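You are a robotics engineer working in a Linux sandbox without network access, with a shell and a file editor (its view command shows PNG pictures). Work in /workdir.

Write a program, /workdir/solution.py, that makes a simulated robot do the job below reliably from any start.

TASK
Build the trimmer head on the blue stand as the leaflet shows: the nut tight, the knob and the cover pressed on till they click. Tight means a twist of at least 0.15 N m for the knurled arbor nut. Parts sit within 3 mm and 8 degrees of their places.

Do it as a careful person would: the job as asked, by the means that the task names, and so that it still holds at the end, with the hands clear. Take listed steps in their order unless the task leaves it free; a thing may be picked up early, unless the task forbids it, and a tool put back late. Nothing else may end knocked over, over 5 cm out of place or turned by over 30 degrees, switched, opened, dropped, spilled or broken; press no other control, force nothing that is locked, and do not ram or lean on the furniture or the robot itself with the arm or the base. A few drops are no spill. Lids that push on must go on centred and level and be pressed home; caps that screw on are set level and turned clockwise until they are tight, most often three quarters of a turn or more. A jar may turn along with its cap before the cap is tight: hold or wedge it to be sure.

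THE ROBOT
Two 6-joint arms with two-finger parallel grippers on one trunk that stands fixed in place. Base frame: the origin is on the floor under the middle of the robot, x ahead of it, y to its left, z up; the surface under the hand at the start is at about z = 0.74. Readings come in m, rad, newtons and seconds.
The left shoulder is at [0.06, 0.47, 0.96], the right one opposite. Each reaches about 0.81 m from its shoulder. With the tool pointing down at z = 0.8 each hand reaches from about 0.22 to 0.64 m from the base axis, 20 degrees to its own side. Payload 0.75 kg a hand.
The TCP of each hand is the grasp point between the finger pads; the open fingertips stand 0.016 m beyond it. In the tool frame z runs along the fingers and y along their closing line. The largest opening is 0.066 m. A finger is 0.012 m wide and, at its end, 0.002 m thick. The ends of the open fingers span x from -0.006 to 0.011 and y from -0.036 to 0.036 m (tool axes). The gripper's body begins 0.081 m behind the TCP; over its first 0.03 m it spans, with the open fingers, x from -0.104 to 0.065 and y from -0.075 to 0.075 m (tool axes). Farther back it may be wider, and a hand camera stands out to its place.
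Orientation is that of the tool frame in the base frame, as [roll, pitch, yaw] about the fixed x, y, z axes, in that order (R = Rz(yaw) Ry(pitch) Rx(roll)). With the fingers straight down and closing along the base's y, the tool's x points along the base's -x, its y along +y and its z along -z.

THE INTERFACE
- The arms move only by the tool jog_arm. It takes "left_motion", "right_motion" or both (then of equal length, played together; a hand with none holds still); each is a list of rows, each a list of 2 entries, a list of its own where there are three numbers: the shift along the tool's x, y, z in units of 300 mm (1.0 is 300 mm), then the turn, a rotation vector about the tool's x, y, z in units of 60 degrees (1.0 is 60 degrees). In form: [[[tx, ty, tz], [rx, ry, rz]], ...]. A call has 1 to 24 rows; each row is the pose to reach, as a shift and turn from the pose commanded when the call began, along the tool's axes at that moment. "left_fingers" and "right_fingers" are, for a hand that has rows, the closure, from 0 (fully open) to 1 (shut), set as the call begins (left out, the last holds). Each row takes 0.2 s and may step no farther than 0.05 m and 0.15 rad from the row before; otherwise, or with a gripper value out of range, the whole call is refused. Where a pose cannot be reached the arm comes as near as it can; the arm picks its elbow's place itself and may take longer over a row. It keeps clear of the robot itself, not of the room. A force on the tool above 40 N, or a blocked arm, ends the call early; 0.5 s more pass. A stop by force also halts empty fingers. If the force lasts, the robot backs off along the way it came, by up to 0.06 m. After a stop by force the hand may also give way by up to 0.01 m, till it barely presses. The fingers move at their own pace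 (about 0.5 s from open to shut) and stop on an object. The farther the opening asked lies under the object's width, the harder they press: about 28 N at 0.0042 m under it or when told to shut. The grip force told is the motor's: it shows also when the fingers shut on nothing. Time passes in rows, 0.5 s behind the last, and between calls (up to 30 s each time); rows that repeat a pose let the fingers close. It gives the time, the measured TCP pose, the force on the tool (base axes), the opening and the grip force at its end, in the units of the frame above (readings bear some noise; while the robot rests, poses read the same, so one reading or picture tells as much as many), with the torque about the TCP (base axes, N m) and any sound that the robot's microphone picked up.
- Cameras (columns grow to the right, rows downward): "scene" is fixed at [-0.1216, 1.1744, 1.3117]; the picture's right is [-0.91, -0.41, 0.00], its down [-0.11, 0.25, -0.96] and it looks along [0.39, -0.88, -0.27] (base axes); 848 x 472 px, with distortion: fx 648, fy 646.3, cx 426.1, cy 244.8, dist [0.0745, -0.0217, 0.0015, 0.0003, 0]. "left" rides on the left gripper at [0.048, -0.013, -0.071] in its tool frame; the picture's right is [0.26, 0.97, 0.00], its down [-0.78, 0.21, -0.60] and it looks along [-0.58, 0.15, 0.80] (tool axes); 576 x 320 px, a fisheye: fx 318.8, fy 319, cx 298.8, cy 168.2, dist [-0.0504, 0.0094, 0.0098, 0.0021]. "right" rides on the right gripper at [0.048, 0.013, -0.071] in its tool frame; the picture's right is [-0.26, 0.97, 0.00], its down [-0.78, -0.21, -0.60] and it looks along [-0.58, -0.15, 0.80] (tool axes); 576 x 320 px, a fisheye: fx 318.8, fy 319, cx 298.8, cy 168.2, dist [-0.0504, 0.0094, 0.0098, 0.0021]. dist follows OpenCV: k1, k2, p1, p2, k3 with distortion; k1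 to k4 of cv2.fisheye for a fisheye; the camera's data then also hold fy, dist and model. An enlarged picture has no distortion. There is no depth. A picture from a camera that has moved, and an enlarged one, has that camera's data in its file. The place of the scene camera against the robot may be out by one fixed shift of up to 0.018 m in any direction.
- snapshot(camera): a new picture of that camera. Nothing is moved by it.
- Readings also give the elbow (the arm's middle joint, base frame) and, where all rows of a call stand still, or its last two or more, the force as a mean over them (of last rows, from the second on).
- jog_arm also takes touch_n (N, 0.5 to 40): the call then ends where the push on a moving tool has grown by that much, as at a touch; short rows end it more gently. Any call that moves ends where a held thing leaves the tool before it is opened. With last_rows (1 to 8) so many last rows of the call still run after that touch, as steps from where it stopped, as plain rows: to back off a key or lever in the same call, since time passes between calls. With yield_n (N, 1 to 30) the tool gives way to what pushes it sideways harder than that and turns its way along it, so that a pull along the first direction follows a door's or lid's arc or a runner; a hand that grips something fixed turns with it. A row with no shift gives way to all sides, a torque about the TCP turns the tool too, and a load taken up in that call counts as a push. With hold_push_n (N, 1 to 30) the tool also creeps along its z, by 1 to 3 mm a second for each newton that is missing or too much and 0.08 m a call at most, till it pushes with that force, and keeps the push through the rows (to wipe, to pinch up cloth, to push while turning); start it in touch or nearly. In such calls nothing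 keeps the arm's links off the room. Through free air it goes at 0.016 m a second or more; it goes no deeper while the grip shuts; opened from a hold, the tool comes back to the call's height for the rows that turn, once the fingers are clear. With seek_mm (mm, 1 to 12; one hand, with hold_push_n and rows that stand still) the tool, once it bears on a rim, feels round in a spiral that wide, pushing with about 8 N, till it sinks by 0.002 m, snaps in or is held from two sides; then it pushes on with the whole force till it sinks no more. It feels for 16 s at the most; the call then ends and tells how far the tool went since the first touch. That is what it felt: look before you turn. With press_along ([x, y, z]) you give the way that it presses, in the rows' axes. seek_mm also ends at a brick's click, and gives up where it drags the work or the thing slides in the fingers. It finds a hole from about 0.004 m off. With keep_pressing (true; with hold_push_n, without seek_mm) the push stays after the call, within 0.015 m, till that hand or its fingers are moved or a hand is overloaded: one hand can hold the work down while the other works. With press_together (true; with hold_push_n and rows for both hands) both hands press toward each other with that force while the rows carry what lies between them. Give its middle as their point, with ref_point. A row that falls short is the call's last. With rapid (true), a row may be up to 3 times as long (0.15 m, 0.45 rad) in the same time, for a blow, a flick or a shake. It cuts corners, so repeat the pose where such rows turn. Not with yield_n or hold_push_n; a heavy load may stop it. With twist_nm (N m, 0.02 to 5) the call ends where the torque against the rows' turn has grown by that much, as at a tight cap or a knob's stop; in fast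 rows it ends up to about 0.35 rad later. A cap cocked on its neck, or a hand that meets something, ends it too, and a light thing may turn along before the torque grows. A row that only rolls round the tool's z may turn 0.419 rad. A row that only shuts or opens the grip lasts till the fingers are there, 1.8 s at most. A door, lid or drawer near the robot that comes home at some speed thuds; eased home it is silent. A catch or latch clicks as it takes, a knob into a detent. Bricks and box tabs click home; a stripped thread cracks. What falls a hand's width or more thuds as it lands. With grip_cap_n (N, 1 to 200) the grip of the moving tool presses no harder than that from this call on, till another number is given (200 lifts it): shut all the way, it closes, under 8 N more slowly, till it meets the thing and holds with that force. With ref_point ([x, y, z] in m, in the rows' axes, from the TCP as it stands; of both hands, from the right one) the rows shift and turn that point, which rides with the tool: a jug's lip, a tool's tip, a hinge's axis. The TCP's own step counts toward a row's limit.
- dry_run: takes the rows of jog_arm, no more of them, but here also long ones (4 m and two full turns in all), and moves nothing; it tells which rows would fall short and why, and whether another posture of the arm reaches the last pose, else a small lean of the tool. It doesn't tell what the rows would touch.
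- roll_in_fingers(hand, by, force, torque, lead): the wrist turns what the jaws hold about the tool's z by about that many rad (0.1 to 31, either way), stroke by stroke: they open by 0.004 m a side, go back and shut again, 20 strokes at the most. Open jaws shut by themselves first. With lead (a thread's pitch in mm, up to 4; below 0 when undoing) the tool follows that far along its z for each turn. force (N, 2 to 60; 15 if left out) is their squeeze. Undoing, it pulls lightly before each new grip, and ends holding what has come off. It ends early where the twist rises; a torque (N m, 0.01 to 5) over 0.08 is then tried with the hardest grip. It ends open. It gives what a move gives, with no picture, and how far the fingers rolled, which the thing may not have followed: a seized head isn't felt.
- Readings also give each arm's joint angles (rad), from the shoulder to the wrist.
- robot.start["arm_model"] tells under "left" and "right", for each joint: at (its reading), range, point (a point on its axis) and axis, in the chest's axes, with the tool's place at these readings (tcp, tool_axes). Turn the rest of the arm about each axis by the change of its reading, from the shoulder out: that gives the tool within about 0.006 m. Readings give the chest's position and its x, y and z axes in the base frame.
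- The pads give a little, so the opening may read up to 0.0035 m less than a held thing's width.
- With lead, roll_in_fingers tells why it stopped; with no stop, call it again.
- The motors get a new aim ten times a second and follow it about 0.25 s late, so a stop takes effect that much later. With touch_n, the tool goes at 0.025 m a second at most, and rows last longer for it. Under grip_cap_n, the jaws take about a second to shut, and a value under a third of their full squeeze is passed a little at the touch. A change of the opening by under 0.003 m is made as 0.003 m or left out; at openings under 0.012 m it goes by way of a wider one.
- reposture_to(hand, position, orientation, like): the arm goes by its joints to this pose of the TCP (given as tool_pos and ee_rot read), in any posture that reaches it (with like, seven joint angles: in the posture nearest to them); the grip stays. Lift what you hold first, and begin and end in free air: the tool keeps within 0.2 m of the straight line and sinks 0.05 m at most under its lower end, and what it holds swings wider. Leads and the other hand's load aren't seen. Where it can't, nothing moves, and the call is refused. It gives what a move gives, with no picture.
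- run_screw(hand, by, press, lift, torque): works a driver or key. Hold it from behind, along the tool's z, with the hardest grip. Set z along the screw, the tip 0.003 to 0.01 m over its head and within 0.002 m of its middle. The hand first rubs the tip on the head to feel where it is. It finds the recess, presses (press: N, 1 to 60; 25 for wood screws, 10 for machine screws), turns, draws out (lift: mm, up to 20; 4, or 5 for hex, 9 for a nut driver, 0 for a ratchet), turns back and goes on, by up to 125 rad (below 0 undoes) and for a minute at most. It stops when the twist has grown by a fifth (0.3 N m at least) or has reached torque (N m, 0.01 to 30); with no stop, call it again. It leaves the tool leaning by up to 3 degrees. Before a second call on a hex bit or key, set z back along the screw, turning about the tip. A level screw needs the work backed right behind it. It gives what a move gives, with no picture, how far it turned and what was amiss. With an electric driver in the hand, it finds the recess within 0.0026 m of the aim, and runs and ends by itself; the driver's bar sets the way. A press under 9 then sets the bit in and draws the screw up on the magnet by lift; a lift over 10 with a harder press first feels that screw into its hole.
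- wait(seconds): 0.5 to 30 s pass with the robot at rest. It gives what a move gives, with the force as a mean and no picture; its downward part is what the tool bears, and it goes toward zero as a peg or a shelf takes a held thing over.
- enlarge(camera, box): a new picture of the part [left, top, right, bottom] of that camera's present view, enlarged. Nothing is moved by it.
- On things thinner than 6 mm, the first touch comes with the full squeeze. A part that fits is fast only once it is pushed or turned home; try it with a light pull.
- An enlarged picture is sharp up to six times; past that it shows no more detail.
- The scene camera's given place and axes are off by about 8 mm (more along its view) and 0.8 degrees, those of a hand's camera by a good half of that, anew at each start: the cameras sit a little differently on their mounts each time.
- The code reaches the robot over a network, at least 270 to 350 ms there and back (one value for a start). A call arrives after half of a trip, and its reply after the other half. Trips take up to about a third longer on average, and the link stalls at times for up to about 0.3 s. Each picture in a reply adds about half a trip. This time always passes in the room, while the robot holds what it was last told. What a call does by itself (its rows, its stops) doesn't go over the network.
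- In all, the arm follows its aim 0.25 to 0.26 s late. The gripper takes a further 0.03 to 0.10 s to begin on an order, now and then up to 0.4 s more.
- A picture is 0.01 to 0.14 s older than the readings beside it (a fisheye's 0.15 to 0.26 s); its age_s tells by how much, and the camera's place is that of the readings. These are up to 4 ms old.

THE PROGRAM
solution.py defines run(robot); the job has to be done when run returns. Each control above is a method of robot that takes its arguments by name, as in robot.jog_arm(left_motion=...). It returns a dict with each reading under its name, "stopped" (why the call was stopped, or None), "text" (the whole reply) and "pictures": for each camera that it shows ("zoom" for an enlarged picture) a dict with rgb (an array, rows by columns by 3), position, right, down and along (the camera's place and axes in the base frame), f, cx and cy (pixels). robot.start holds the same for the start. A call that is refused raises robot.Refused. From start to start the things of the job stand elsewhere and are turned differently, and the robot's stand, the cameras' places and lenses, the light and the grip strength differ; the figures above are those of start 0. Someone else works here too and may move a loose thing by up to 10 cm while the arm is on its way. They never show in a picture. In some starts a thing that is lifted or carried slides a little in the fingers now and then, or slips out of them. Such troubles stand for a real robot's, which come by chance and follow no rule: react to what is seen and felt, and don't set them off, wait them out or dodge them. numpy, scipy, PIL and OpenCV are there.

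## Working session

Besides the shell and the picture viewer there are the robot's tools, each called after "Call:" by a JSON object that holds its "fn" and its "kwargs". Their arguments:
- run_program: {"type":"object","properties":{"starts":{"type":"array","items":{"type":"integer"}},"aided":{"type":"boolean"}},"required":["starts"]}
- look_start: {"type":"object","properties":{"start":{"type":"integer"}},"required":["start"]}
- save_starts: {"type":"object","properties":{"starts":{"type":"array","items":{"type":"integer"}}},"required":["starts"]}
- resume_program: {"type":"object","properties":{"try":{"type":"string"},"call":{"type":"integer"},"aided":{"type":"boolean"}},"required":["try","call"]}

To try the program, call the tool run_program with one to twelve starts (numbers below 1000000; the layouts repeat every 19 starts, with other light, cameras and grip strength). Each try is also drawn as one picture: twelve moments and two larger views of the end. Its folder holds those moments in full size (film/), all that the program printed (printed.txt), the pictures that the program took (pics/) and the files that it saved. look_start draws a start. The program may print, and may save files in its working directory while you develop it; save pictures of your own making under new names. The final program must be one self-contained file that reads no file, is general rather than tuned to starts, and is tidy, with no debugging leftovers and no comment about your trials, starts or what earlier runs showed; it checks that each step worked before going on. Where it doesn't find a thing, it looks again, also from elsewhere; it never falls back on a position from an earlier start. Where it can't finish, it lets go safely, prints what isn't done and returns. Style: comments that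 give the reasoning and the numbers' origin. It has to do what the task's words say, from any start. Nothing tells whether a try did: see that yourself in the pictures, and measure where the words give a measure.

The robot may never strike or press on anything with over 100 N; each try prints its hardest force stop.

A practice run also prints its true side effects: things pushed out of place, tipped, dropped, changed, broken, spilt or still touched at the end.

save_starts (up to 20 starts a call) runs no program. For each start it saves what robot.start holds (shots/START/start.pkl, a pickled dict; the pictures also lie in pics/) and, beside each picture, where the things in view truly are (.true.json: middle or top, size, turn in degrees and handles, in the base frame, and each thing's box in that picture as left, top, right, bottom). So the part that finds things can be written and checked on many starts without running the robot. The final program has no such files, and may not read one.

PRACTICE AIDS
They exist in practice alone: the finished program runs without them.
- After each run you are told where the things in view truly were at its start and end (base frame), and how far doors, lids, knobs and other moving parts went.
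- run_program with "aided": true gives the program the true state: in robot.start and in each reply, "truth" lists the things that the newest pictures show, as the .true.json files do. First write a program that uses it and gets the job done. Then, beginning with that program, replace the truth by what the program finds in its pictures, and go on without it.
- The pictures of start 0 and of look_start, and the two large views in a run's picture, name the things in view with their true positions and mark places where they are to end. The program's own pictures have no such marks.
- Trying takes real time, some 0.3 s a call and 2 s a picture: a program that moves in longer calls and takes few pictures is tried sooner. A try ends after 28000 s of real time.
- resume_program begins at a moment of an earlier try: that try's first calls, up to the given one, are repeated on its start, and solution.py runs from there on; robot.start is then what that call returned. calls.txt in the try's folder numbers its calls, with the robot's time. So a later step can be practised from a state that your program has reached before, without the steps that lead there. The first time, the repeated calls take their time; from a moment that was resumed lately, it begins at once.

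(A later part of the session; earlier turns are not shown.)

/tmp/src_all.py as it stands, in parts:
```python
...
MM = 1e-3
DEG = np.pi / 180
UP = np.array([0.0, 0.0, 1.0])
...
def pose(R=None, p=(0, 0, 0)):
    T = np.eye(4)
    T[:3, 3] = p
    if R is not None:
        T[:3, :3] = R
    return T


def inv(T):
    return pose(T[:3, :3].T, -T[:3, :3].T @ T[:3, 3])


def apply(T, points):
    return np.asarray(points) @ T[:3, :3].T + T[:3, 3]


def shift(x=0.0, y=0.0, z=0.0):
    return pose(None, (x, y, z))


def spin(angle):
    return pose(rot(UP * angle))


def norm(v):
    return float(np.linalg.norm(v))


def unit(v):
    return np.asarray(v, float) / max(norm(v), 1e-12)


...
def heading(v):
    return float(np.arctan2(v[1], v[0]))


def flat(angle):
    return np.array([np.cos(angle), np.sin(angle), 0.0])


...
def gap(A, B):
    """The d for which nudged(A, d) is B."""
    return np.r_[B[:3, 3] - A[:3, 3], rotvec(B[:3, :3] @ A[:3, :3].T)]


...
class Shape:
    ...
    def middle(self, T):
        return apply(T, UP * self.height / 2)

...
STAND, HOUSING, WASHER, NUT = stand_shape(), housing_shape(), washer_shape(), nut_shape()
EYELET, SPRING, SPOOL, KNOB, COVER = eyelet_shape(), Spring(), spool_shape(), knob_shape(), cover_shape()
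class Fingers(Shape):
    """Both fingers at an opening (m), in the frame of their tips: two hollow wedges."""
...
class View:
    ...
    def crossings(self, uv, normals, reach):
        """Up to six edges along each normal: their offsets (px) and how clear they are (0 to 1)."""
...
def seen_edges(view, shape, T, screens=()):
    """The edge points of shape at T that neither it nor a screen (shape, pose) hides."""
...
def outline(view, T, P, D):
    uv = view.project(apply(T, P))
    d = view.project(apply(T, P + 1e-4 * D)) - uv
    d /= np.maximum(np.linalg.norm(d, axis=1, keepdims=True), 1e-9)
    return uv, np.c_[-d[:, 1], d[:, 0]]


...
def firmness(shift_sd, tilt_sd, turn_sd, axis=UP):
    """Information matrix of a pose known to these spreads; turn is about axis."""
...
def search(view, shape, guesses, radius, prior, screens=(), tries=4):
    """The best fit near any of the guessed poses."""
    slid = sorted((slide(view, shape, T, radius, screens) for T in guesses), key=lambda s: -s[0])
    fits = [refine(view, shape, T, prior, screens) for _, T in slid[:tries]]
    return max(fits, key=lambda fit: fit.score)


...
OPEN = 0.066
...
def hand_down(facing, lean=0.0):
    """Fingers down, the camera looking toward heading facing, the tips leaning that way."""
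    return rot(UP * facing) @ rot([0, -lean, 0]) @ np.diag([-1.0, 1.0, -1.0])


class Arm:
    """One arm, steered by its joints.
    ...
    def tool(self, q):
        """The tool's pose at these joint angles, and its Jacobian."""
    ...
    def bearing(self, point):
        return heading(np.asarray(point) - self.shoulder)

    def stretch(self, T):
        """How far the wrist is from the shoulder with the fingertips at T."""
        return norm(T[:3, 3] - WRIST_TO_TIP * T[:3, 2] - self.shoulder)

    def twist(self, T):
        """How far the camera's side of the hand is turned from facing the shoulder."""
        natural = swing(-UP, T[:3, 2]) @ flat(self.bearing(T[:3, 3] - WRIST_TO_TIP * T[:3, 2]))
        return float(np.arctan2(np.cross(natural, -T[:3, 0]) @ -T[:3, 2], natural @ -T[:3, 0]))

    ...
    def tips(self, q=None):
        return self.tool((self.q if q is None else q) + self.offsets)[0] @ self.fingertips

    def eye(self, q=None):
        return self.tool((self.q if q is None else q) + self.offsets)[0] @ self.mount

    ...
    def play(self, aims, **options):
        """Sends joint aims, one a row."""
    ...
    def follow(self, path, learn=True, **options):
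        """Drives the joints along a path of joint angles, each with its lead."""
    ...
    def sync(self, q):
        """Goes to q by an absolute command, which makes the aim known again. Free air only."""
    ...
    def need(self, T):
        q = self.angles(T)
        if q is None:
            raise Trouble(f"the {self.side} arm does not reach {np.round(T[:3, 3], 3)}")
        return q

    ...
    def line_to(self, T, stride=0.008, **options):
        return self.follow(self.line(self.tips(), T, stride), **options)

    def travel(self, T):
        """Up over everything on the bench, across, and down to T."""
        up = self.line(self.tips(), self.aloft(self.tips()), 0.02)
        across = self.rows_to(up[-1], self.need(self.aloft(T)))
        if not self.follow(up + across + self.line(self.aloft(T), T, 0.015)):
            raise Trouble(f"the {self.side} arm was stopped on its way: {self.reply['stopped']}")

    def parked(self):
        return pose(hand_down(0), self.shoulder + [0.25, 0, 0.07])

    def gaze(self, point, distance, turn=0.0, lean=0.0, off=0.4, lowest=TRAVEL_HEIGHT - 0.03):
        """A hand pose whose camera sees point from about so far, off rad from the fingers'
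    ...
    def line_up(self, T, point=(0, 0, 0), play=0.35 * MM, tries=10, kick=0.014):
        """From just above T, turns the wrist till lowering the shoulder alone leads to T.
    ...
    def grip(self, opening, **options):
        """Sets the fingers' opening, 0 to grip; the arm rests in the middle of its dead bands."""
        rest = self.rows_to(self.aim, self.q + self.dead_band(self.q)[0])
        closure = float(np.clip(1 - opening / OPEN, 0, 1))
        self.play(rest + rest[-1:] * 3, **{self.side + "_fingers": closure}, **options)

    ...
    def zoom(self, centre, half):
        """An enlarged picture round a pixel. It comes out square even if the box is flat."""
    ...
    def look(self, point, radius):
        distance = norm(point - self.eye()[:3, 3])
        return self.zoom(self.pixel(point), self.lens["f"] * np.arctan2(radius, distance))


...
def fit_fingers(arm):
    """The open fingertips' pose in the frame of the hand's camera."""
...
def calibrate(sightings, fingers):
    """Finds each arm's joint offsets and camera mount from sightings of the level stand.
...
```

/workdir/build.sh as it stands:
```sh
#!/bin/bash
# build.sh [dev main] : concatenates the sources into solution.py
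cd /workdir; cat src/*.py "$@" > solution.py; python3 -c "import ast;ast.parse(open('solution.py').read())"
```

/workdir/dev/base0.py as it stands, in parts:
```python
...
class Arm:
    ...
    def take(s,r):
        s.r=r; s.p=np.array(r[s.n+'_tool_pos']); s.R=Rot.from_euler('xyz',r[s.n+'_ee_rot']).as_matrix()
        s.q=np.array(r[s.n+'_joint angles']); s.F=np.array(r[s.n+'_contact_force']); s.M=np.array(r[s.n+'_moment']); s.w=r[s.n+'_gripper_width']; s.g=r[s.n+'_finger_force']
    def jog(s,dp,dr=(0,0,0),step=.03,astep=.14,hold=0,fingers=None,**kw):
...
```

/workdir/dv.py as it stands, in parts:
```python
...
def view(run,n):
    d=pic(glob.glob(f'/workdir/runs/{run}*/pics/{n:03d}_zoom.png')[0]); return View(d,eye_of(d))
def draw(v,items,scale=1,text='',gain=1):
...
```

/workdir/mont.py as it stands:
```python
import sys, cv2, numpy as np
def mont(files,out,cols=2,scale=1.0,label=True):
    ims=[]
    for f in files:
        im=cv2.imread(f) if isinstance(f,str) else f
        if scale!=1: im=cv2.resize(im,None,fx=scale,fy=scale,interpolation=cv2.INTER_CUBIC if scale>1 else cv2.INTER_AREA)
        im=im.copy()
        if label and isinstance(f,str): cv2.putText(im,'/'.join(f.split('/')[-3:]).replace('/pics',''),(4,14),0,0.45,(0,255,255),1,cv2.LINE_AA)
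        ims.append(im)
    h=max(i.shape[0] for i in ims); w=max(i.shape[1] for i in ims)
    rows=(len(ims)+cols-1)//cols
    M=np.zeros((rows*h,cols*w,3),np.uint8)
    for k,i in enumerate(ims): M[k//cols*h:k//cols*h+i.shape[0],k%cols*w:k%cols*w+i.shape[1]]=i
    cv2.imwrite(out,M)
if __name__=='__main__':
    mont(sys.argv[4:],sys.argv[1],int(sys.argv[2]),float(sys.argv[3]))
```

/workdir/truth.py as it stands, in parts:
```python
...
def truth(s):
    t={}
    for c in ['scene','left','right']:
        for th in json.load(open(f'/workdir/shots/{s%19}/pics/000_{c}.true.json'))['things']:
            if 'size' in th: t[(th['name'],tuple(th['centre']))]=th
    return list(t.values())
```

```bash
cd /workdir && cat > dev/h.py <<'EOF'

# ---- dev harness
import pickle,io,time
np.set_printoptions(precision=1,suppress=True,linewidth=200)
class Spy:
    def __init__(s,robot,n=0): s.r=robot; s.n=n; s.truth={}; s.upd(robot.start)
    def upd(s,r):
        seen={}
        for t in r.get('truth') or []: seen.setdefault(t['name'].split()[-1],[]).append(t)
        for k,v in seen.items():
            s.truth[k]=v if k!='eyelet' or len(v)==2 else v+[t for t in s.truth.get(k,[]) if norm(np.array(t['centre'])-v[0]['centre'])>.005][:1]
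    def __getattr__(s,n):
        f=getattr(s.r,n)
        if n in('start','Refused'): return f
        def g(*a,**k):
            r=f(*a,**k); s.n+=1; s.upd(r); return r
        return g
    def T(s,shape,i=0):
        t=s.truth[shape.name][i]; return shift(*t['centre'])@spin(t['yaw']*DEG)@shift(z=-shape.height/2)
def save(tag,spy,obj):
    G=globals()
    class P(pickle.Pickler):
        def persistent_id(p,o):
            if isinstance(o,Spy): return 'spy'
            if isinstance(o,type) and G.get(o.__name__) is o and o.__module__==Spy.__module__: return o.__name__
            if isinstance(o,Shape) and G.get(o.name.upper()) is o: return o.name.upper()
    f=open(f'ck_{tag}.pkl','wb'); P(f).dump((spy.n,spy.truth,obj)); f.close(); print('checkpoint',tag,'call',spy.n)
def load(path,spy):
    G=globals()
    class U(pickle.Unpickler):
        def persistent_load(u,k): return spy if k=='spy' else G[k]
    spy.n,spy.truth,obj=U(open('/workdir/runs/'+path,'rb')).load(); return obj
NS=[0]
def overlay(tag,v,items):
    im=v.rgb[:,:,::-1].copy()
    for it in items:
        sh,T=it[:2]; P,D=seen_edges(v,sh,T,it[2] if len(it)>2 else ())
        if not len(P): continue
        uv,n=outline(v,T,P,D); o,c=v.crossings(uv,n,3); ok=(c*np.exp(-.5*(o/1.3)**2)).max(1)>.4
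        for p,k in zip(uv,ok): cv2.circle(im,tuple(np.round(p*8).astype(int)),10,(0,255,0) if k else (0,0,255),-1,cv2.LINE_AA,3)
    NS[0]+=1; cv2.putText(im,f'{NS[0]} {tag}',(4,18),0,.6,(0,0,0),3,cv2.LINE_AA); cv2.putText(im,f'{NS[0]} {tag}',(4,18),0,.6,(0,255,255),1,cv2.LINE_AA)
    cv2.imwrite(f'o_{NS[0]:03d}.jpg',im,[1,90])
def mm(d): return np.r_[d[:3]*1e3,d[3:]/DEG]
def aided_calibration(spy):
    arms=[Arm(spy,s) for s in('left','right')]
    for a in arms: a.sync(a.need(a.parked()))
    S=[];F={};stay=0;last=None
    for a in arms:
        sg=np.sign(a.shoulder[1])
        a.travel(pose(hand_down(-sg*.35,.2),[.33,.13*sg,1.03])); a.zoom((288,90),230)
        f=fit_fingers(a); F[a]=f.T
        for turn,lean,d in((0,0,.24),(-1.1,0,.2),(-.6,.35,.22),(0,-.25,.19),(.6,.35,.22),(1.1,0,.2)):
            T=spy.T(STAND)
            a.travel(a.gaze(T[:3,3]+.02*UP,d,turn,lean,.3)); v=a.look(T[:3,3]+.02*UP,.09)
            T=spy.T(STAND)
            if last is not None and norm(T[:3,3]-last)>.002: stay+=1
            last=T[:3,3]; ray=unit(T[:3,3]-v.eye[:3,3])
            f=search(v,STAND,[shift(*ray*z)@T for z in np.arange(-.02,.021,.005)],.04,firmness(.02,.08,.08),[(Fingers(a.width),a.tips())])
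            if f.score>.55: S.append((a,a.q,inv(v.eye)@f.T,stay)); m=calibrate(S,F)
        a.travel(a.parked()); a.zoom((288,90),280)
    print('calib',m*1e3)
    return arms
def see(a,shape,T,radius=.012,prior=None,screens=(),tag='',fingers=True,turns=1):
    v=a.look(shape.middle(T),shape.extent+radius+.004)
    sc=[(Fingers(a.width),a.tips())]*fingers+list(screens)
    if prior is None: prior=firmness(.01,.03,.2 if shape.fold else 1e-3,T[:3,2])
    f=search(v,shape,[T@spin(k*2*np.pi/turns) for k in range(turns)],radius,prior,sc)
    overlay(f'{shape.name} {tag} {f.score:.2f}',v,[(shape,f.T,sc)]); print(f'  see {NS[0]} {shape.name} {tag} {f.score:.2f} n{f.count} d',mm(gap(T,f.T)))
    return f
def tell(a,tag=''):
    r=a.reply; print(f'  [{a.robot.n}] {tag} tip',a.tips()[:3,3]*1e3,'lead',(a.tool(a.aim)[0][:3,3]-a.tool(a.q)[0][:3,3])*1e3,'F',a.force,'M',(a.moment*100).round(),'w %.1f'%(a.width*1e3),r[a.side+'_finger_force'],r['stopped'] or '',r.get('sound') or '')
EOF
cat > dev/m1.py <<'EOF'

def run(robot):
    spy=Spy(robot); arms=aided_calibration(spy); save('cal',spy,arms)
    a=arms[0]
    T=spy.T(STAND)
    a.travel(a.gaze(STAND.middle(T),.2)); T=see(a,STAND,spy.T(STAND),.02).T
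    G=pose(hand_down(a.bearing(T[:3,3])),T[:3,3]+.018*UP)
    a.travel(shift(z=.05)@G); T=see(a,STAND,T).T
    G=pose(hand_down(a.bearing(T[:3,3])),T[:3,3]+.018*UP)
    a.line_to(G); tell(a,'down'); print(mm(gap(G,a.tips())))
    a.grip(0); tell(a,'grip'); print(a.reply['text']); print([k for k in a.reply])
    for dz in .01,.02,.03,.04:
        a.line_to(shift(z=dz)@G,learn=False); tell(a,'up'); see(a,STAND,T,.02); print(spy.truth['stand'])
    a.line_to(shift(-.06,.03,.04)@G,learn=False); tell(a,'side'); f=see(a,STAND,a.tips()@inv(G)@T,.02,firmness(.01,.2,.2)); print(spy.truth['stand'])
    a.line_to(shift(-.06,.03,0)@G,learn=False); tell(a,'down')
    a.grip(OPEN); a.travel(a.parked()); a.zoom((288,90),280); print(spy.truth['stand'])
EOF
./build.sh dev/h.py dev/m1.py
```

```text
(no output)
```

Call:
{"fn": "run_program", "kwargs": {"starts": [10], "aided": true}}

```text
start 10: the program ran to its end; ended at 116 s after 58 calls; force stops 0; side effects: none; picture: runs/013_start10/film.png
truly, at the start (base frame, m): arbor stand middle [0.382, 0.063, 0.766], turned 121.0 degrees; head housing middle [0.538, 0.391, 0.769], turned -120.0 degrees; line eyelet middle [0.553, 0.274, 0.759], turned -177.0 degrees; line eyelet middle [0.442, 0.269, 0.759], turned 147.0 degrees; clamp washer middle [0.414, 0.35, 0.758], turned -97.0 degrees; bump spring middle [0.352, -0.171, 0.763], turned 107.0 degrees; wound line spool middle [0.452, -0.118, 0.774], turned -97.0 degrees; knurled arbor nut middle [0.39, 0.239, 0.757], turned -138.0 degrees; bump knob middle [0.303, -0.246, 0.758], turned -172.0 degrees; head cover middle [0.439, -0.229, 0.761], turned -97.0 degrees; housing board middle [0.465, 0.283, 0.748], turned -97.0 degrees; spool board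 middle [0.41, -0.174, 0.744], turned -97.0 degrees
truly, at the end (base frame, m): arbor stand middle [0.312, 0.085, 0.766], turned 120.0 degrees; head housing middle [0.538, 0.391, 0.769], turned -120.0 degrees; line eyelet middle [0.553, 0.274, 0.759], turned -177.0 degrees; line eyelet middle [0.442, 0.269, 0.759], turned 147.0 degrees; clamp washer middle [0.414, 0.35, 0.758], turned -97.0 degrees; bump spring middle [0.352, -0.171, 0.763], turned 107.0 degrees; wound line spool middle [0.452, -0.118, 0.774], turned -97.0 degrees; knurled arbor nut middle [0.39, 0.239, 0.757], turned -138.0 degrees; bump knob middle [0.303, -0.246, 0.758], turned -172.0 degrees; head cover middle [0.439, -0.229, 0.761], turned -97.0 degrees; housing board middle [0.465, 0.283, 0.748], turned -97.0 degrees; spool board middle [0.41, -0.174, 0.744], turned -97.0 degrees; green work t-shirt middle [0.659, -0.488, 0.8], its own corners (two of the hem, then the upper outer ends) [[0.703, -0.409, 0.747], [0.681, -0.447, 0.746], [0.624, -0.409, 0.763], [0.641, -0.405, 0.746]], the middle of its top edge [0.649, -0.506, 0.841], 10% lying open
, 0.073, 1.574, 0.012]
right_elbow: [0.012, -0.4678, 1.262]
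left joints allow a turn about the tool's z of: [2.967, -2.967]
chest position: [0.0, 0.0, 0.96]
chest axes: [[1.0, 0.0, 0.0], [0.0, 1.0, 0.0], [0.0, 0.0, 1.0]]
['stopped', 'text', 'time_s', 'left_tool_pos', 'left_ee_rot', 'left_contact_force', 'left_mean force', 'left_moment', 'left_gripper_width', 'left_finger_force', 'left_joint angles', 'left_elbow', 'right_tool_pos', 'right_ee_rot', 'right_contact_force', 'right_mean force', 'right_moment', 'right_gripper_width', 'right_finger_force', 'right_joint angles', 'right_elbow', "left joints allow a turn about the tool's z of", 'chest position', 'chest axes', 'truth', 'pictures']
  [44] up tip [397.9  64.9 773.1] lead [  4.1 -10.3  24.4] F [ 0.4 -1.3 -3.1] M [-1. -6. -3.] w 0.0 25.3  
  see 3 stand  0.04 n167 d [ -4.5 -18.   13.3   0.    0.1  -0. ]
[{'name': 'arbor stand', 'centre': [0.313, 0.086, 0.766], 'size': [0.132, 0.129, 0.052], 'yaw': 120.0, 'tilt': 0, 'foot_top_z': [0.74, 0.791]}]
  [46] up tip [397.8  65.3 782.8] lead [ 4.8 -9.6 24.8] F [ 1.  -0.7 -3.1] M [-4.  1. -1.] w 0.0 25.9  
  see 4 stand  0.03 n275 d [-0.4 -8.6  2.2 -0.1 -0.   0.5]
[{'name': 'arbor stand', 'centre': [0.313, 0.086, 0.766], 'size': [0.132, 0.129, 0.052], 'yaw': 120.0, 'tilt': 0, 'foot_top_z': [0.74, 0.791]}]
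  [48] up tip [398.4  66.2 792.7] lead [ 8.9 -6.  24.8] F [ 0.6 -0.6 -2. ] M [-10.   0.   3.] w 0.0 25.2  
  see 5 stand  0.01 n215 d [21.4 -1.6 14.5  0.  -0.  -0. ]
[{'name': 'arbor stand', 'centre': [0.313, 0.086, 0.766], 'size': [0.132, 0.129, 0.052], 'yaw': 120.0, 'tilt': 0, 'foot_top_z': [0.74, 0.791]}]
  [50] up tip [398.1  64.9 803. ] lead [ 3.1 -9.3 24.5] F [ 1.1 -0.3 -2.2] M [ 2. -5.  6.] w 0.0 25.2  
  see 6 stand  0.04 n411 d [-1.1 -0.6 -0.3  0.3  0.4 -1. ]
[{'name': 'arbor stand', 'centre': [0.313, 0.086, 0.766], 'size': [0.132, 0.129, 0.052], 'yaw': 120.0, 'tilt': 0, 'foot_top_z': [0.74, 0.791]}]
  [52] side tip [338.2  95.  802.3] lead [ 1.5 -5.6 16.8] F [ 4.1 -5.3 -2.1] M [ 2.  7. -6.] w 0.0 26.0  
  see 7 stand  0.13 n394 d [-11.3   8.1  -7.4  -0.2   0.4   1.6]
[{'name': 'arbor stand', 'centre': [0.313, 0.086, 0.766], 'size': [0.132, 0.129, 0.052], 'yaw': 120.0, 'tilt': 0, 'foot_top_z': [0.74, 0.791]}]
  [54] down tip [339.5  94.8 764.3] lead [ 2.4 -0.4  3.6] F [ 0.5 -0.2  3. ] M [ 3.  7. -2.] w 0.0 25.0  
[{'name': 'arbor stand', 'centre': [0.312, 0.085, 0.766], 'size': [0.132, 0.129, 0.052], 'yaw': 120.0, 'tilt': 0, 'foot_top_z': [0.74, 0.791]}]
```

```bash
cd /workdir && head -12 runs/013_start10/printed.txt | cut -c1-220; python3 mont.py v/a.png 3 0.6 runs/013_start10/o_00[123].jpg
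```

```text
calib [0.4 0.1 0.2 0.1 0.3 0.1 0.6 0.2 0.6 0.5 0.7 0.2]
checkpoint cal call 37
  see 1 stand  0.77 n639 d [ 2.  -0.6 -0.3  0.1 -0.   0.1]
  see 2 stand  0.03 n559 d [14.6  2.1  6.  -0.1  0.1  0.1]
  [42] down tip [398.1  65.1 762.9] lead [ 7.6 -3.2  9.2] F [-4.3  6.2  1.9] M [ 4.  7. -7.] w 66.0 0.1  
[-0.6  0.6 -1.1  0.2  0.1 -0.1]
  [43] grip tip [398.3  66.2 763. ] lead [ 3.9 -5.8 14. ] F [-1.   1.1 -0.3] M [-3. -2. -2.] w 0.0 25.3  
time_s: 94.4
left_tool_pos: [0.3979, 0.0612, 0.7793]
left_ee_rot: [3.086, 0.0, 2.206]
left_contact_force: [-1.0, 1.1, -0.3]
left_mean force: [-0.81, 1.09, -0.25]
```

View /workdir/v/a.png

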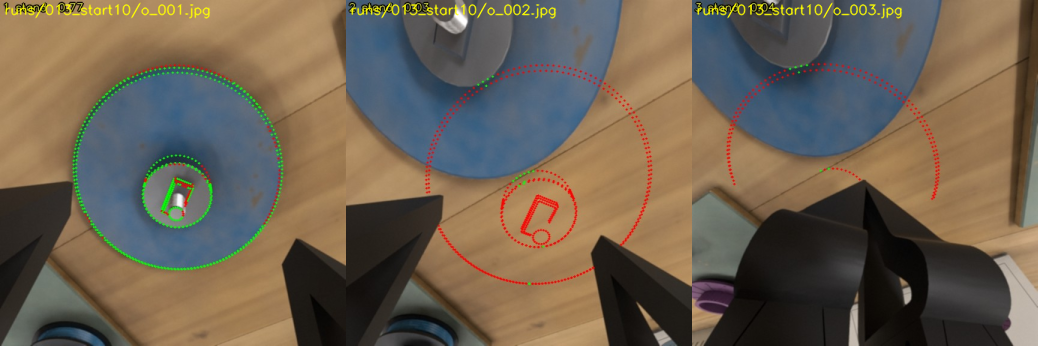

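```bash
cd /workdir && cat > dev/m1.py <<'EOF'

def run(robot):
    spy=Spy(robot); arms=load('013_start10/ck_cal.pkl',spy)
    a=arms[0]
    for _ in range(3):
        T=spy.T(STAND)
        a.travel(a.gaze(STAND.middle(T),.2)); T=see(a,STAND,spy.T(STAND),.02).T
        G=pose(hand_down(a.bearing(T[:3,3])),T[:3,3]+.018*UP)
        a.travel(shift(z=.05)@G); f=see(a,STAND,T); T=f.T
        if f.score>.5: break
    G=pose(hand_down(a.bearing(T[:3,3])),T[:3,3]+.018*UP)
    a.line_to(G); tell(a,'down'); print(mm(gap(G,a.tips())))
    a.grip(0); tell(a,'grip')
    st=lambda:print([spy.truth['stand'][0][k] for k in('centre','yaw','tilt')])
    for dz in .01,.02,.03,.04:
        a.line_to(shift(z=dz)@G,learn=False); tell(a,'up'); see(a,STAND,T,.02); st()
    a.line_to(shift(.06,-.03,.04)@G,learn=False); tell(a,'side'); f=see(a,STAND,a.tips()@inv(G)@T,.02,firmness(.01,.2,.2)); st()
    a.line_to(shift(.06,-.03,0)@G,learn=False); tell(a,'down')
    a.grip(OPEN); a.travel(a.parked()); a.zoom((288,90),280); st()
EOF
./build.sh dev/h.py dev/m1.py
```

```text
(no output)
```

Call:
{"fn": "resume_program", "kwargs": {"try": "013_start10", "call": 37, "aided": true}}

```text
start 10: the program ran to its end; ended at 126 s after 25 calls; force stops 0; side effects: none; picture: runs/014_start10/film.png
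truly, at the start (base frame, m): arbor stand middle [0.382, 0.063, 0.766], turned 121.0 degrees; head housing middle [0.538, 0.391, 0.769], turned -120.0 degrees; line eyelet middle [0.553, 0.274, 0.759], turned -177.0 degrees; line eyelet middle [0.442, 0.269, 0.759], turned 147.0 degrees; clamp washer middle [0.414, 0.35, 0.758], turned -97.0 degrees; bump spring middle [0.352, -0.171, 0.763], turned 107.0 degrees; wound line spool middle [0.452, -0.118, 0.774], turned -97.0 degrees; knurled arbor nut middle [0.39, 0.239, 0.757], turned -138.0 degrees; bump knob middle [0.303, -0.246, 0.758], turned -172.0 degrees; head cover middle [0.439, -0.229, 0.761], turned -97.0 degrees; housing board middle [0.465, 0.283, 0.748], turned -97.0 degrees; spool board middle [0.41, -0.174, 0.744], turned -97.0 degrees
truly, at the end (base frame, m): arbor stand middle [0.366, 0.064, 0.766], turned 123.0 degrees; head housing middle [0.538, 0.391, 0.769], turned -120.0 degrees; line eyelet middle [0.553, 0.274, 0.759], turned -177.0 degrees; line eyelet middle [0.442, 0.269, 0.759], turned 147.0 degrees; clamp washer middle [0.414, 0.35, 0.758], turned -97.0 degrees; bump spring middle [0.352, -0.171, 0.763], turned 107.0 degrees; wound line spool middle [0.452, -0.118, 0.774], turned -97.0 degrees; knurled arbor nut middle [0.39, 0.239, 0.757], turned -138.0 degrees; bump knob middle [0.303, -0.246, 0.758], turned -172.0 degrees; head cover middle [0.439, -0.229, 0.761], turned -97.0 degrees; housing board middle [0.465, 0.283, 0.748], turned -97.0 degrees; spool board middle [0.41, -0.174, 0.744], turned -97.0 degrees; green work t-shirt middle [0.659, -0.488, 0.8], its own corners (two of the hem, then the upper outer ends) [[0.703, -0.409, 0.747], [0.681, -0.447, 0.746], [0.624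, -0.409, 0.763], [0.641, -0.405, 0.746]], the middle of its top edge [0.649, -0.506, 0.841], 10% lying open
  see 1 stand  0.77 n639 d [ 2.3 -0.5 -0.3  0.1 -0.   0.2]
  see 2 stand  0.03 n578 d [-7.7  5.  -7.6 -0.2  0.1  2. ]
  see 3 stand  0.77 n634 d [ 1.5 -1.6 -0.4  0.2  0.   0.7]
  see 4 stand  0.78 n576 d [ 0.4 -1.  -0.2 -0.1  0.1  0.2]
  [46] down tip [314.4  83.4 757.9] lead [-0.4 -2.5  3.1] F [ 0.9 -0.3  2.4] M [5. 0. 1.] w 66.0 0.0  
[-0.5  0.   0.3 -0.1 -0.2  0.3]
  [47] grip tip [314.7  83.6 757.5] lead [ 3.5 -5.2 10.9] F [-0.1  0.9  0. ] M [ 11. -22.   7.] w 41.0 33.0  
  [48] up tip [311.2  89.2 758. ] lead [ 11.1 -12.4  27.6] F [ -1.5   0.6 -14.6] M [-12.  -8.   5.] w 41.0 33.5  
  see 5 stand  0.76 n484 d [-3.4  5.3  0.1  0.3  0.   0. ]
[[0.309, 0.091, 0.766], 121.0, 0]
  [50] up tip [307.9  92.7 757.9] lead [  9.1 -18.5  37.8] F [  2.5  -3.1 -19.8] M [ 0. -5. -6.] w 41.0 33.1  
  see 6 stand  0.76 n486 d [-6.7  8.8 -0.1  0.4  0.2  0.6]
[[0.306, 0.094, 0.766], 121.0, 0]
  [52] up tip [305.5  97.3 758.6] lead [ 11.8 -21.9  47.2] F [  3.   -3.6 -22.6] M [ -5. -12.  -9.] w 41.0 32.8  
  see 7 stand  0.58 n485 d [-8.2 13.  -0.4  1.1 -0.3  1. ]
[[0.304, 0.099, 0.767], 121.0, 1]
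  [54] up tip [304.4  99.2 760.1] lead [ 16.4 -20.8  55.8] F [  5.1  -9.  -27.6] M [ 0. -7.  0.] w 41.0 32.3  
  see 8 stand  0.36 n493 d [-8.  12.4 -2.1  0.6  0.4  0.6]
[[0.303, 0.101, 0.768], 121.0, 2]
  [56] side tip [369.3  63.3 778.9] lead [ 11.4 -11.   26.8] F [ -6.3   9.2 -12.8] M [-6. -9. -4.] w 40.8 32.0  
  see 9 stand  0.76 n494 d [ 1.2 -1.8 -0.7 -4.8 -3.5  3.1]
[[0.367, 0.065, 0.786], 123.0, 3]
  [58] down tip [369.7  61.2 757. ] lead [  6.  -14.9   8.5] F [-8.  13.4 13.9] M [52. 27. -5.] w 40.8 32.6  
[[0.366, 0.064, 0.766], 123.0, 0]
```

```bash
cd /workdir
cat > dev/p.py <<'EOF'

def grasp_pose(phi,lean,c,depth):
    R=hand_down(phi,lean); return pose(R,np.array(c)*MM+R[:,2]*depth*MM)
def pick(a,shape,i,Gf,opening,cap=200):
    spy=a.robot
    for _ in range(3):
        T=spy.T(shape,i)
        a.travel(a.gaze(shape.middle(T),.2)); T=see(a,shape,T,.012,turns=8 if shape is SPRING else 1).T
        G=Gf(T); a.grip(opening)
        a.travel(shift(z=.045)@T@G); f=see(a,shape,T,.004,firmness(.002,.02,.1 if shape.fold else 1e-3)); T=f.T
        if f.score>.4: break
    a.line_to(shift(z=.008)@T@G); a.line_up(T@G,play=.7*MM,tries=3); a.line_to(T@G); print('  grasp miss',mm(gap(T@G,a.tips())))
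    a.grip(0,grip_cap_n=cap); tell(a,'grip')
    H=inv(a.tips())@T; H[1,3]=inv(G)[1,3]
    a.line_to(shift(z=.05)@a.tips()); tell(a,'up')
    f=see(a,shape,a.tips()@H,.003,firmness(.002,.05,.1 if shape.fold else 1e-3),tag='held')
    return inv(a.tips())@f.T
def st(spy,*names):
    for n in names: print('  truth',n,[[t[k] for k in('centre','yaw','tilt')] for t in spy.truth[n]])
def level(T): return shift(*T[:3,3])@spin(heading(T[:,0]))
def place(a,shape,H,seat,entry,built,step=.003,point=(0,0,0),extra=.003,off=(0,0)):
    spy=a.robot; B=spy.T(STAND)
    def goal(B):
        S=B@seat; opts=[S@spin(k*2*np.pi/(shape.fold if shape.fold>1 else 72))@inv(H) for k in range(shape.fold if shape.fold>1 else 72)]
        return shift(*off)@min(opts,key=lambda T:abs(a.twist(T))*.01+a.stretch(T))
    T=goal(B); back=T[:3,0]*[1,1,0]
    a.travel(shift(*(unit(back)*.05+UP*(entry+.04)))@T)
    sc=lambda B:[(shape,a.tips()@H)]+[(s,B@t) for s,t in built]
    B=level(see(a,STAND,B,.01,firmness(.005,.003,.1),sc(B),'seat').T); T=goal(B)
    a.line_to(shift(z=entry+.04)@T); a.line_to(shift(z=entry+.005)@T)
    B=level(see(a,STAND,B,.002,firmness(.0005,.003,.005),sc(B),'hover').T)
    H=inv(a.tips())@see(a,shape,a.tips()@H,.002,firmness(.001,.02,.02 if shape.fold else 1e-3),tag='held').T; T=goal(B)
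    p=apply(H,np.array(point)*MM)
    err=lambda:mm(gap(T@shift(*p),a.tips()@shift(*p)))
    print('  hover',err()); n=spy.n; a.line_up(shift(z=entry)@T,p,tries=6); print('  lined',err(),spy.n-n)
    for z in np.arange(entry-step,-extra-step,-step):
        a.line_to(shift(z=z)@T,learn=False); print('  z %.1f'%(z*1e3),err(),a.force,a.reply.get('sound') or '')
        if a.force[2]>7: break
    return T,H,err
EOF
cat > dev/m2.py <<'EOF'

def run(robot):
    spy=Spy(robot); arms=load('013_start10/ck_cal.pkl',spy)
    a=arms[0]
    def Gf(T):
        c=[grasp_pose(t+k*np.pi/2,0,45.8*flat(t)+UP*34,8) for t in(np.pi/2,-np.pi/2) for k in(1,-1)]
        return min(c,key=lambda G:abs(a.twist(T@G))*.01+a.stretch(T@G))
    H=pick(a,HOUSING,0,Gf,.025); st(spy,'housing'); save('h',spy,(arms,H))
    T,H,err=place(a,HOUSING,H,shift(z=.03),.0215,[])
    a.grip(.016); tell(a); a.line_to(shift(z=.06)@a.tips()); see(a,HOUSING,T@H); st(spy,'housing','stand')
    save('h2',spy,arms)
EOF
./build.sh dev/h.py dev/p.py dev/m2.py
```

```text
(no output)
```

Call:
{"fn": "resume_program", "kwargs": {"try": "013_start10", "call": 37, "aided": true}}

```text
start 10: the program ran to its end; ended at 144 s after 37 calls; force stops 0; side effects: none; picture: runs/015_start10/film.png
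truly, at the start (base frame, m): arbor stand middle [0.382, 0.063, 0.766], turned 121.0 degrees; head housing middle [0.538, 0.391, 0.769], turned -120.0 degrees; line eyelet middle [0.553, 0.274, 0.759], turned -177.0 degrees; line eyelet middle [0.442, 0.269, 0.759], turned 147.0 degrees; clamp washer middle [0.414, 0.35, 0.758], turned -97.0 degrees; bump spring middle [0.352, -0.171, 0.763], turned 107.0 degrees; wound line spool middle [0.452, -0.118, 0.774], turned -97.0 degrees; knurled arbor nut middle [0.39, 0.239, 0.757], turned -138.0 degrees; bump knob middle [0.303, -0.246, 0.758], turned -172.0 degrees; head cover middle [0.439, -0.229, 0.761], turned -97.0 degrees; housing board middle [0.465, 0.283, 0.748], turned -97.0 degrees; spool board middle [0.41, -0.174, 0.744], turned -97.0 degrees
truly, at the end (base frame, m): arbor stand middle [0.382, 0.063, 0.766], turned 121.0 degrees; head housing middle [0.383, 0.063, 0.791], turned 119.0 degrees; line eyelet middle [0.553, 0.274, 0.759], turned -177.0 degrees; line eyelet middle [0.442, 0.269, 0.759], turned 147.0 degrees; clamp washer middle [0.414, 0.35, 0.758], turned -97.0 degrees; bump spring middle [0.352, -0.171, 0.763], turned 107.0 degrees; wound line spool middle [0.452, -0.118, 0.774], turned -97.0 degrees; knurled arbor nut middle [0.39, 0.239, 0.757], turned -138.0 degrees; bump knob middle [0.303, -0.246, 0.758], turned -172.0 degrees; head cover middle [0.439, -0.229, 0.761], turned -97.0 degrees; housing board middle [0.465, 0.283, 0.748], turned -97.0 degrees; spool board middle [0.41, -0.174, 0.744], turned -97.0 degrees; trimmer head leaflet middle [0.699, -0.054, 0.873], turned -87.0 degrees; green work t-shirt middle [0.659, -0.488, 0.8], its own corners (two of the hem, then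 the upper outer ends) [[0.703, -0.409, 0.747], [0.681, -0.447, 0.746], [0.624, -0.409, 0.763], [0.641, -0.405, 0.746]], the middle of its top edge [0.649, -0.506, 0.841], 10% lying open
  see 1 housing  0.40 n548 d [-0.2 -0.9 -0.3 -2.4  0.2  1. ]
  see 2 housing  0.04 n372 d [-2.5 -0.8 -0.8  0.   0.3 -0.6]
  see 3 housing  0.74 n476 d [-1.   1.2  0.5  0.2  0.3 -0. ]
  see 4 housing  0.78 n364 d [ 0.8  0.5 -0.2 -0.2 -0.4  0.1]
  grasp miss [-0.5 -0.2 -0.6 -0.1 -0.  -0. ]
  [51] grip tip [472.1 482.7 765.4] lead [ 5.9 -0.   8.7] F [1.2 0.1 0.1] M [7. 8. 3.] w 3.7 32.4  
  [52] up tip [469.9 480.9 812.2] lead [10.3  1.3 17.8] F [-0.4 -0.5 -4.5] M [ 3. -5.  2.] w 3.7 33.2  
  see 5 housing held 0.77 n306 d [-0.4 -0.1 -0.8 -0.1 -0.1 -0.4]
  truth housing [[[0.51, 0.457, 0.808], -120.0, 1]]
checkpoint h call 53
  see 6 stand seat 0.80 n34 d [ 3.  -0.3  0.7 -0.  -0.   0. ]
  see 7 stand hover 0.60 n167 d [-0.3 -0.4 -0.6 -0.  -0.   0. ]
  see 8 housing held 0.77 n307 d [-0.1  0.1 -0.1  0.1 -0.   0.1]
  hover [-0.2  0.1 27.7  0.  -0.2  0. ]
  lined [ 1.2 -1.2 27.1 -0.2 -0.5 -0.1] 2
  z 18.5 [ 0.8 -0.6 18.4 -0.2 -0.  -0.2] [-0.1 -0.1  1.1] 
  z 15.5 [ 1.5  0.4 15.4  0.  -0.3 -0.1] [ 0.8 -0.2  0.7] 
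  z 12.5 [ 1.1 -0.8 12.4 -0.3 -0.2 -0. ] [-0.2  0.   1.3] 
  z 9.5 [-0.5  0.9  7.5  0.2  0.2 -0. ] [-2.6  3.1  0. ] 
  z 6.5 [-0.3  0.6  4.8  0.2  0.2 -0. ] [-1.2  0.2  0.9] 
  z 3.5 [ 0.4 -0.3  3.1  0.   0.1  0. ] [ 0.  -0.5  0.8] 
  z 0.5 [ 0.8 -0.6  0.2 -0.1  0.  -0.1] [1.3 0.7 1.5] 
  z -2.5 [ 0.9 -0.6 -1.2 -0.1  0.  -0.1] [0.3 1.5 3.7] 
  z -5.5 [ 1.2 -0.6 -1.5 -0.1 -0.1 -0.1] [-0.6  1.   5.6] 
  [72]  tip [424.7  85.8 793.9] lead [ 5.5 -5.3 16.2] F [-2.6  2.1 -1.6] M [-3. -2.  1.] w 15.8 0.0  
  see 9 housing  0.78 n371 d [ 0.2 -0.1 -0.8  0.3  0.3 -1.1]
  truth housing [[[0.383, 0.063, 0.791], 119.0, 0]]
  truth stand [[[0.382, 0.063, 0.766], 121.0, 0]]
checkpoint h2 call 74
```

```bash
cd /workdir && python3 mont.py v/a.png 3 0.6 runs/015_start10/o_00[456789].jpg
cat > dev/m2.py <<'EOF'

def round_grasp(a,c,depth,lean=0,turn=0):
    return lambda T:grasp_pose(a.bearing(T[:3,3])-heading(T[:,0])+turn,lean,(0,0,c),depth)
def run(robot):
    spy=Spy(robot); arms=load('015_start10/ck_h2.pkl',spy)
    a=arms[0]; built=[(HOUSING,shift(z=.03))]
    H=pick(a,WASHER,0,lambda T:grasp_pose(-7*DEG-heading(T[:,0]),0,(0,0,1.5),4.5),.046); st(spy,'washer')
    T,H,err=place(a,WASHER,H,shift(z=.035),.0165,built)
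    a.grip(.038); tell(a); a.line_to(shift(z=.06)@a.tips()); see(a,WASHER,T@H,.003); st(spy,'washer','stand')
    save('w',spy,arms)
    H=pick(a,NUT,0,round_grasp(a,9,5),.036); st(spy,'nut')
    T,H,err=place(a,NUT,H,shift(z=.0495),.002,built)
    see(a,NUT,a.tips()@H,.003); st(spy,'nut')
    save('n',spy,(arms,T,H))
    a.grip(.028); tell(a); see(a,NUT,a.tips()@H,.003); st(spy,'nut')
    a.line_to(shift(z=.05)@a.tips()); see(a,NUT,T@H,.003); st(spy,'nut')
EOF
./build.sh dev/h.py dev/p.py dev/m2.py
```

```text
(no output)
```

View /workdir/v/a.png

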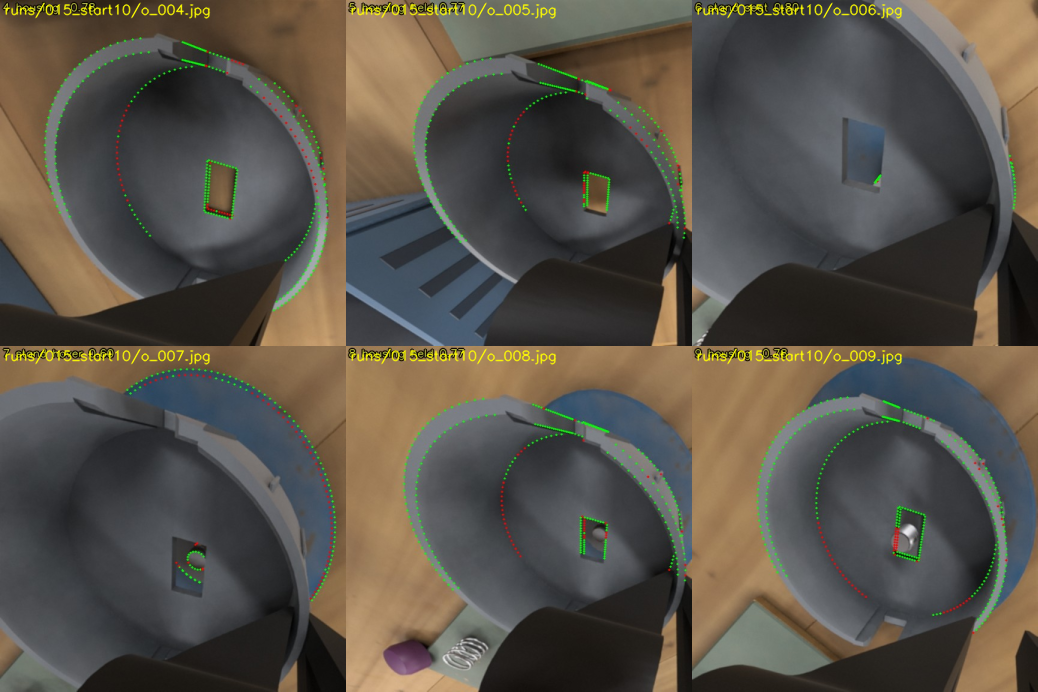

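Call:
{"fn": "resume_program", "kwargs": {"try": "015_start10", "call": 74, "aided": true}}

```text
start 10: the program ran to its end; ended at 241 s after 63 calls; force stops 0; side effects: none; picture: runs/016_start10/film.png
truly, at the start (base frame, m): arbor stand middle [0.382, 0.063, 0.766], turned 121.0 degrees; head housing middle [0.538, 0.391, 0.769], turned -120.0 degrees; line eyelet middle [0.553, 0.274, 0.759], turned -177.0 degrees; line eyelet middle [0.442, 0.269, 0.759], turned 147.0 degrees; clamp washer middle [0.414, 0.35, 0.758], turned -97.0 degrees; bump spring middle [0.352, -0.171, 0.763], turned 107.0 degrees; wound line spool middle [0.452, -0.118, 0.774], turned -97.0 degrees; knurled arbor nut middle [0.39, 0.239, 0.757], turned -138.0 degrees; bump knob middle [0.303, -0.246, 0.758], turned -172.0 degrees; head cover middle [0.439, -0.229, 0.761], turned -97.0 degrees; housing board middle [0.465, 0.283, 0.748], turned -97.0 degrees; spool board middle [0.41, -0.174, 0.744], turned -97.0 degrees
truly, at the end (base frame, m): arbor stand middle [0.382, 0.063, 0.766], turned 121.0 degrees; head housing middle [0.383, 0.063, 0.791], turned 119.0 degrees; line eyelet middle [0.553, 0.274, 0.759], turned -177.0 degrees; line eyelet middle [0.442, 0.269, 0.759], turned 147.0 degrees; clamp washer middle [0.382, 0.063, 0.776], turned -130.0 degrees; bump spring middle [0.352, -0.171, 0.763], turned 107.0 degrees; wound line spool middle [0.452, -0.118, 0.774], turned -97.0 degrees; knurled arbor nut middle [0.382, 0.063, 0.795], turned -155.0 degrees; bump knob middle [0.303, -0.246, 0.758], turned -172.0 degrees; head cover middle [0.439, -0.229, 0.761], turned -97.0 degrees; spool board middle [0.41, -0.174, 0.744], turned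 -97.0 degrees; housing board middle [0.465, 0.283, 0.748], turned -97.0 degrees; trimmer head leaflet middle [0.699, -0.054, 0.873], turned -87.0 degrees; green work t-shirt middle [0.659, -0.488, 0.8], its own corners (two of the hem, then the upper outer ends) [[0.703, -0.409, 0.747], [0.681, -0.447, 0.746], [0.624, -0.409, 0.763], [0.641, -0.405, 0.746]], the middle of its top edge [0.649, -0.506, 0.841], 10% lying open
 up tip [416.9 349.5 802.5] lead [ 8.8 -2.4 14.5] F [-0.1  0.1 -3.4] M [ 0. -6. -3.] w 29.9 32.3  
  see 3 washer held 0.81 n174 d [ 0.3  0.  -0.8 -0.  -0.  -0. ]
  truth washer [[[0.413, 0.35, 0.806], -85.0, 1]]
  see 4 stand seat 0.77 n218 d [ 2.2 -0.6 -0.2  0.   0.   1. ]
  see 5 stand hover 0.65 n153 d [ 0.7 -0.4  0.3 -0.  -0.  -0. ]
  see 6 washer held 0.78 n174 d [-0.1  0.1  0.2 -0.1  0.1 -0. ]
  hover [-0.3  0.4 20.9  0.   0.3 -0.2]
  lined [-0.3 -1.2 20.6 -0.5  0.2 -0.2] 6
  z 13.5 [ 0.4  0.4 14.6 -0.3 -0.4 -0.1] [-0.2 -0.3  3.2] 
  z 10.5 [-0.7 -0.5 11.2 -0.   0.1  0.1] [-3.5  6.3  0.4] 
  z 7.5 [-0.  -0.3  7.9 -0.2 -0.1  0.1] [-0.5 -0.5  2. ] 
  z 4.5 [ 0.9 -0.3  5.1 -0.2 -0.2 -0.4] [-3.5  3.6  1.9] 
  z 1.5 [ 0.1 -0.9  2.1 -0.2 -0.1  0.2] [-3.3  4.9  1.6] 
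  z -1.5 [ 0.3 -0.9  0.2 -0.2 -0.1 -0. ] [-2.5  1.1  2.9] 
  z -4.5 [ 0.4 -0.9  0.1 -0.2 -0.1  0. ] [-3.7  1.4 11.3] 
  [105]  tip [386.1  57.5 774.4] lead [ 4.9 -3.6 14.5] F [ 2.8 -3.2  0.1] M [8. 5. 2.] w 38.1 0.0  
  see 7 washer  0.74 n200 d [-0.1 -0.4 -0.1  0.   0.4  0. ]
  truth washer [[[0.383, 0.063, 0.776], -130.0, 0]]
  truth stand [[[0.382, 0.063, 0.766], 121.0, 0]]
checkpoint w call 107
  see 8 nut  0.84 n181 d [ 0.3 -0.7  0.7  0.1  0.4  0. ]
  see 9 nut  0.84 n181 d [ 1.  -0.2 -0.8 -0.  -0.3 -0. ]
  grasp miss [-0.5  0.9  0.1 -0.1  0.1 -0.2]
  [116] grip tip [391.2 239.3 752.8] lead [ 4.8 -3.7  8.7] F [ 2.4 -0.5  0. ] M [-1. 12. -1.] w 18.5 33.1  
  [117] up tip [390.5 238.9 801. ] lead [ 8.1 -4.  16.2] F [-0.4  0.3 -4.1] M [ 1. -7.  8.] w 18.5 33.3  
  see 10 nut held 0.83 n153 d [ 0.4 -0.4 -0.  -0.2 -0.   0. ]
  truth nut [[[0.39, 0.239, 0.805], -139.0, 0]]
  see 11 stand seat 0.75 n209 d [ 2.5 -0.9 -0.1 -0.   0.  -0. ]
  see 12 stand hover 0.49 n184 d [ 0.5 -0.3  0.3 -0.  -0.   0. ]
  see 13 nut held 0.85 n152 d [-0.1  0.   0.2 -0.1  0.   0. ]
  hover [ 0.8  1.2  6.2 -0.2 -0.2  0.1]
  lined [ 1.6 -1.1  6.3 -0.6 -0.3  0.4] 6
  z -1.0 [ 0.7 -0.4  0.5 -0.3 -0.1  0. ] [-1.6  1.3  3.7] 
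  z -4.0 [-0.5  0.3 -2.7  0.1  0.2 -0.1] [-6.4  9.9  4. ] 
  see 14 nut  0.83 n152 d [-0.1  0.1  0.1  0.1  0.2  0. ]
  truth nut [[[0.382, 0.063, 0.795], -155.0, 0]]
checkpoint n call 133
  [134]  tip [385.   62.4 790.5] lead [ 2.6 -4.9 14.9] F [ 2.6 -2.7 -0.3] M [-8.  0.  2.] w 28.6 0.1  
  see 15 nut  0.82 n177 d [-1.1  0.7  0.4  0.2  0.2  0. ]
  truth nut [[[0.382, 0.063, 0.795], -155.0, 0]]
  see 16 nut  0.84 n181 d [-0.2  0.6 -2.5  0.  -0.4  0. ]
  truth nut [[[0.382, 0.063, 0.795], -155.0, 0]]
```

```bash
cd /workdir && cat >> dev/p.py <<'EOF'
def round_grasp(a,c,depth,lean=0,turn=0):
    return lambda T:grasp_pose(a.bearing(T[:3,3])-heading(T[:,0])+turn,lean,(0,0,c),depth)
def extra_text(r):
    return [l for l in r['text'].split('\n') if not l.startswith(('left_','right_','chest','truth'))]
EOF
cat > dev/m2.py <<'EOF'

def run(robot):
    spy=Spy(robot); arms,T,H=load('016_start10/ck_n.pkl',spy)
    a=arms[0]
    a.grip(.028); tell(a)
    a.follow([a.q+np.eye(6)[5]*(-2.5-a.q[5])],learn=False); print(a.twist(a.tips()))
    for s in range(9):
        a.grip(0,grip_cap_n=200); tell(a,'grip')
        for k in range(4):
            aim=a.aim.copy(); a.play([aim+np.eye(6)[5]*.25*j for j in range(1,6)],twist_nm=.3); print('   q5 %.2f lead %.3f'%(a.q[5],a.aim[5]-a.q[5]),a.tips()[:3,3]*1e3,a.force,a.moment*100,a.reply['stopped'])
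            if a.reply['stopped']: break
        if a.reply['stopped']: print(extra_text(a.reply)); break
        a.grip(.028)
        aim=a.aim.copy(); a.play([aim-np.eye(6)[5]*5/13*j for j in range(1,14)])
        f=see(a,NUT,a.tips()@H,.003); st(spy,'nut'); print(f.T[2,3]*1e3-740)
    see(a,NUT,a.tips()@H,.003); st(spy,'nut','stand')
EOF
./build.sh dev/h.py dev/p.py dev/m2.py
```

```text
(no output)
```

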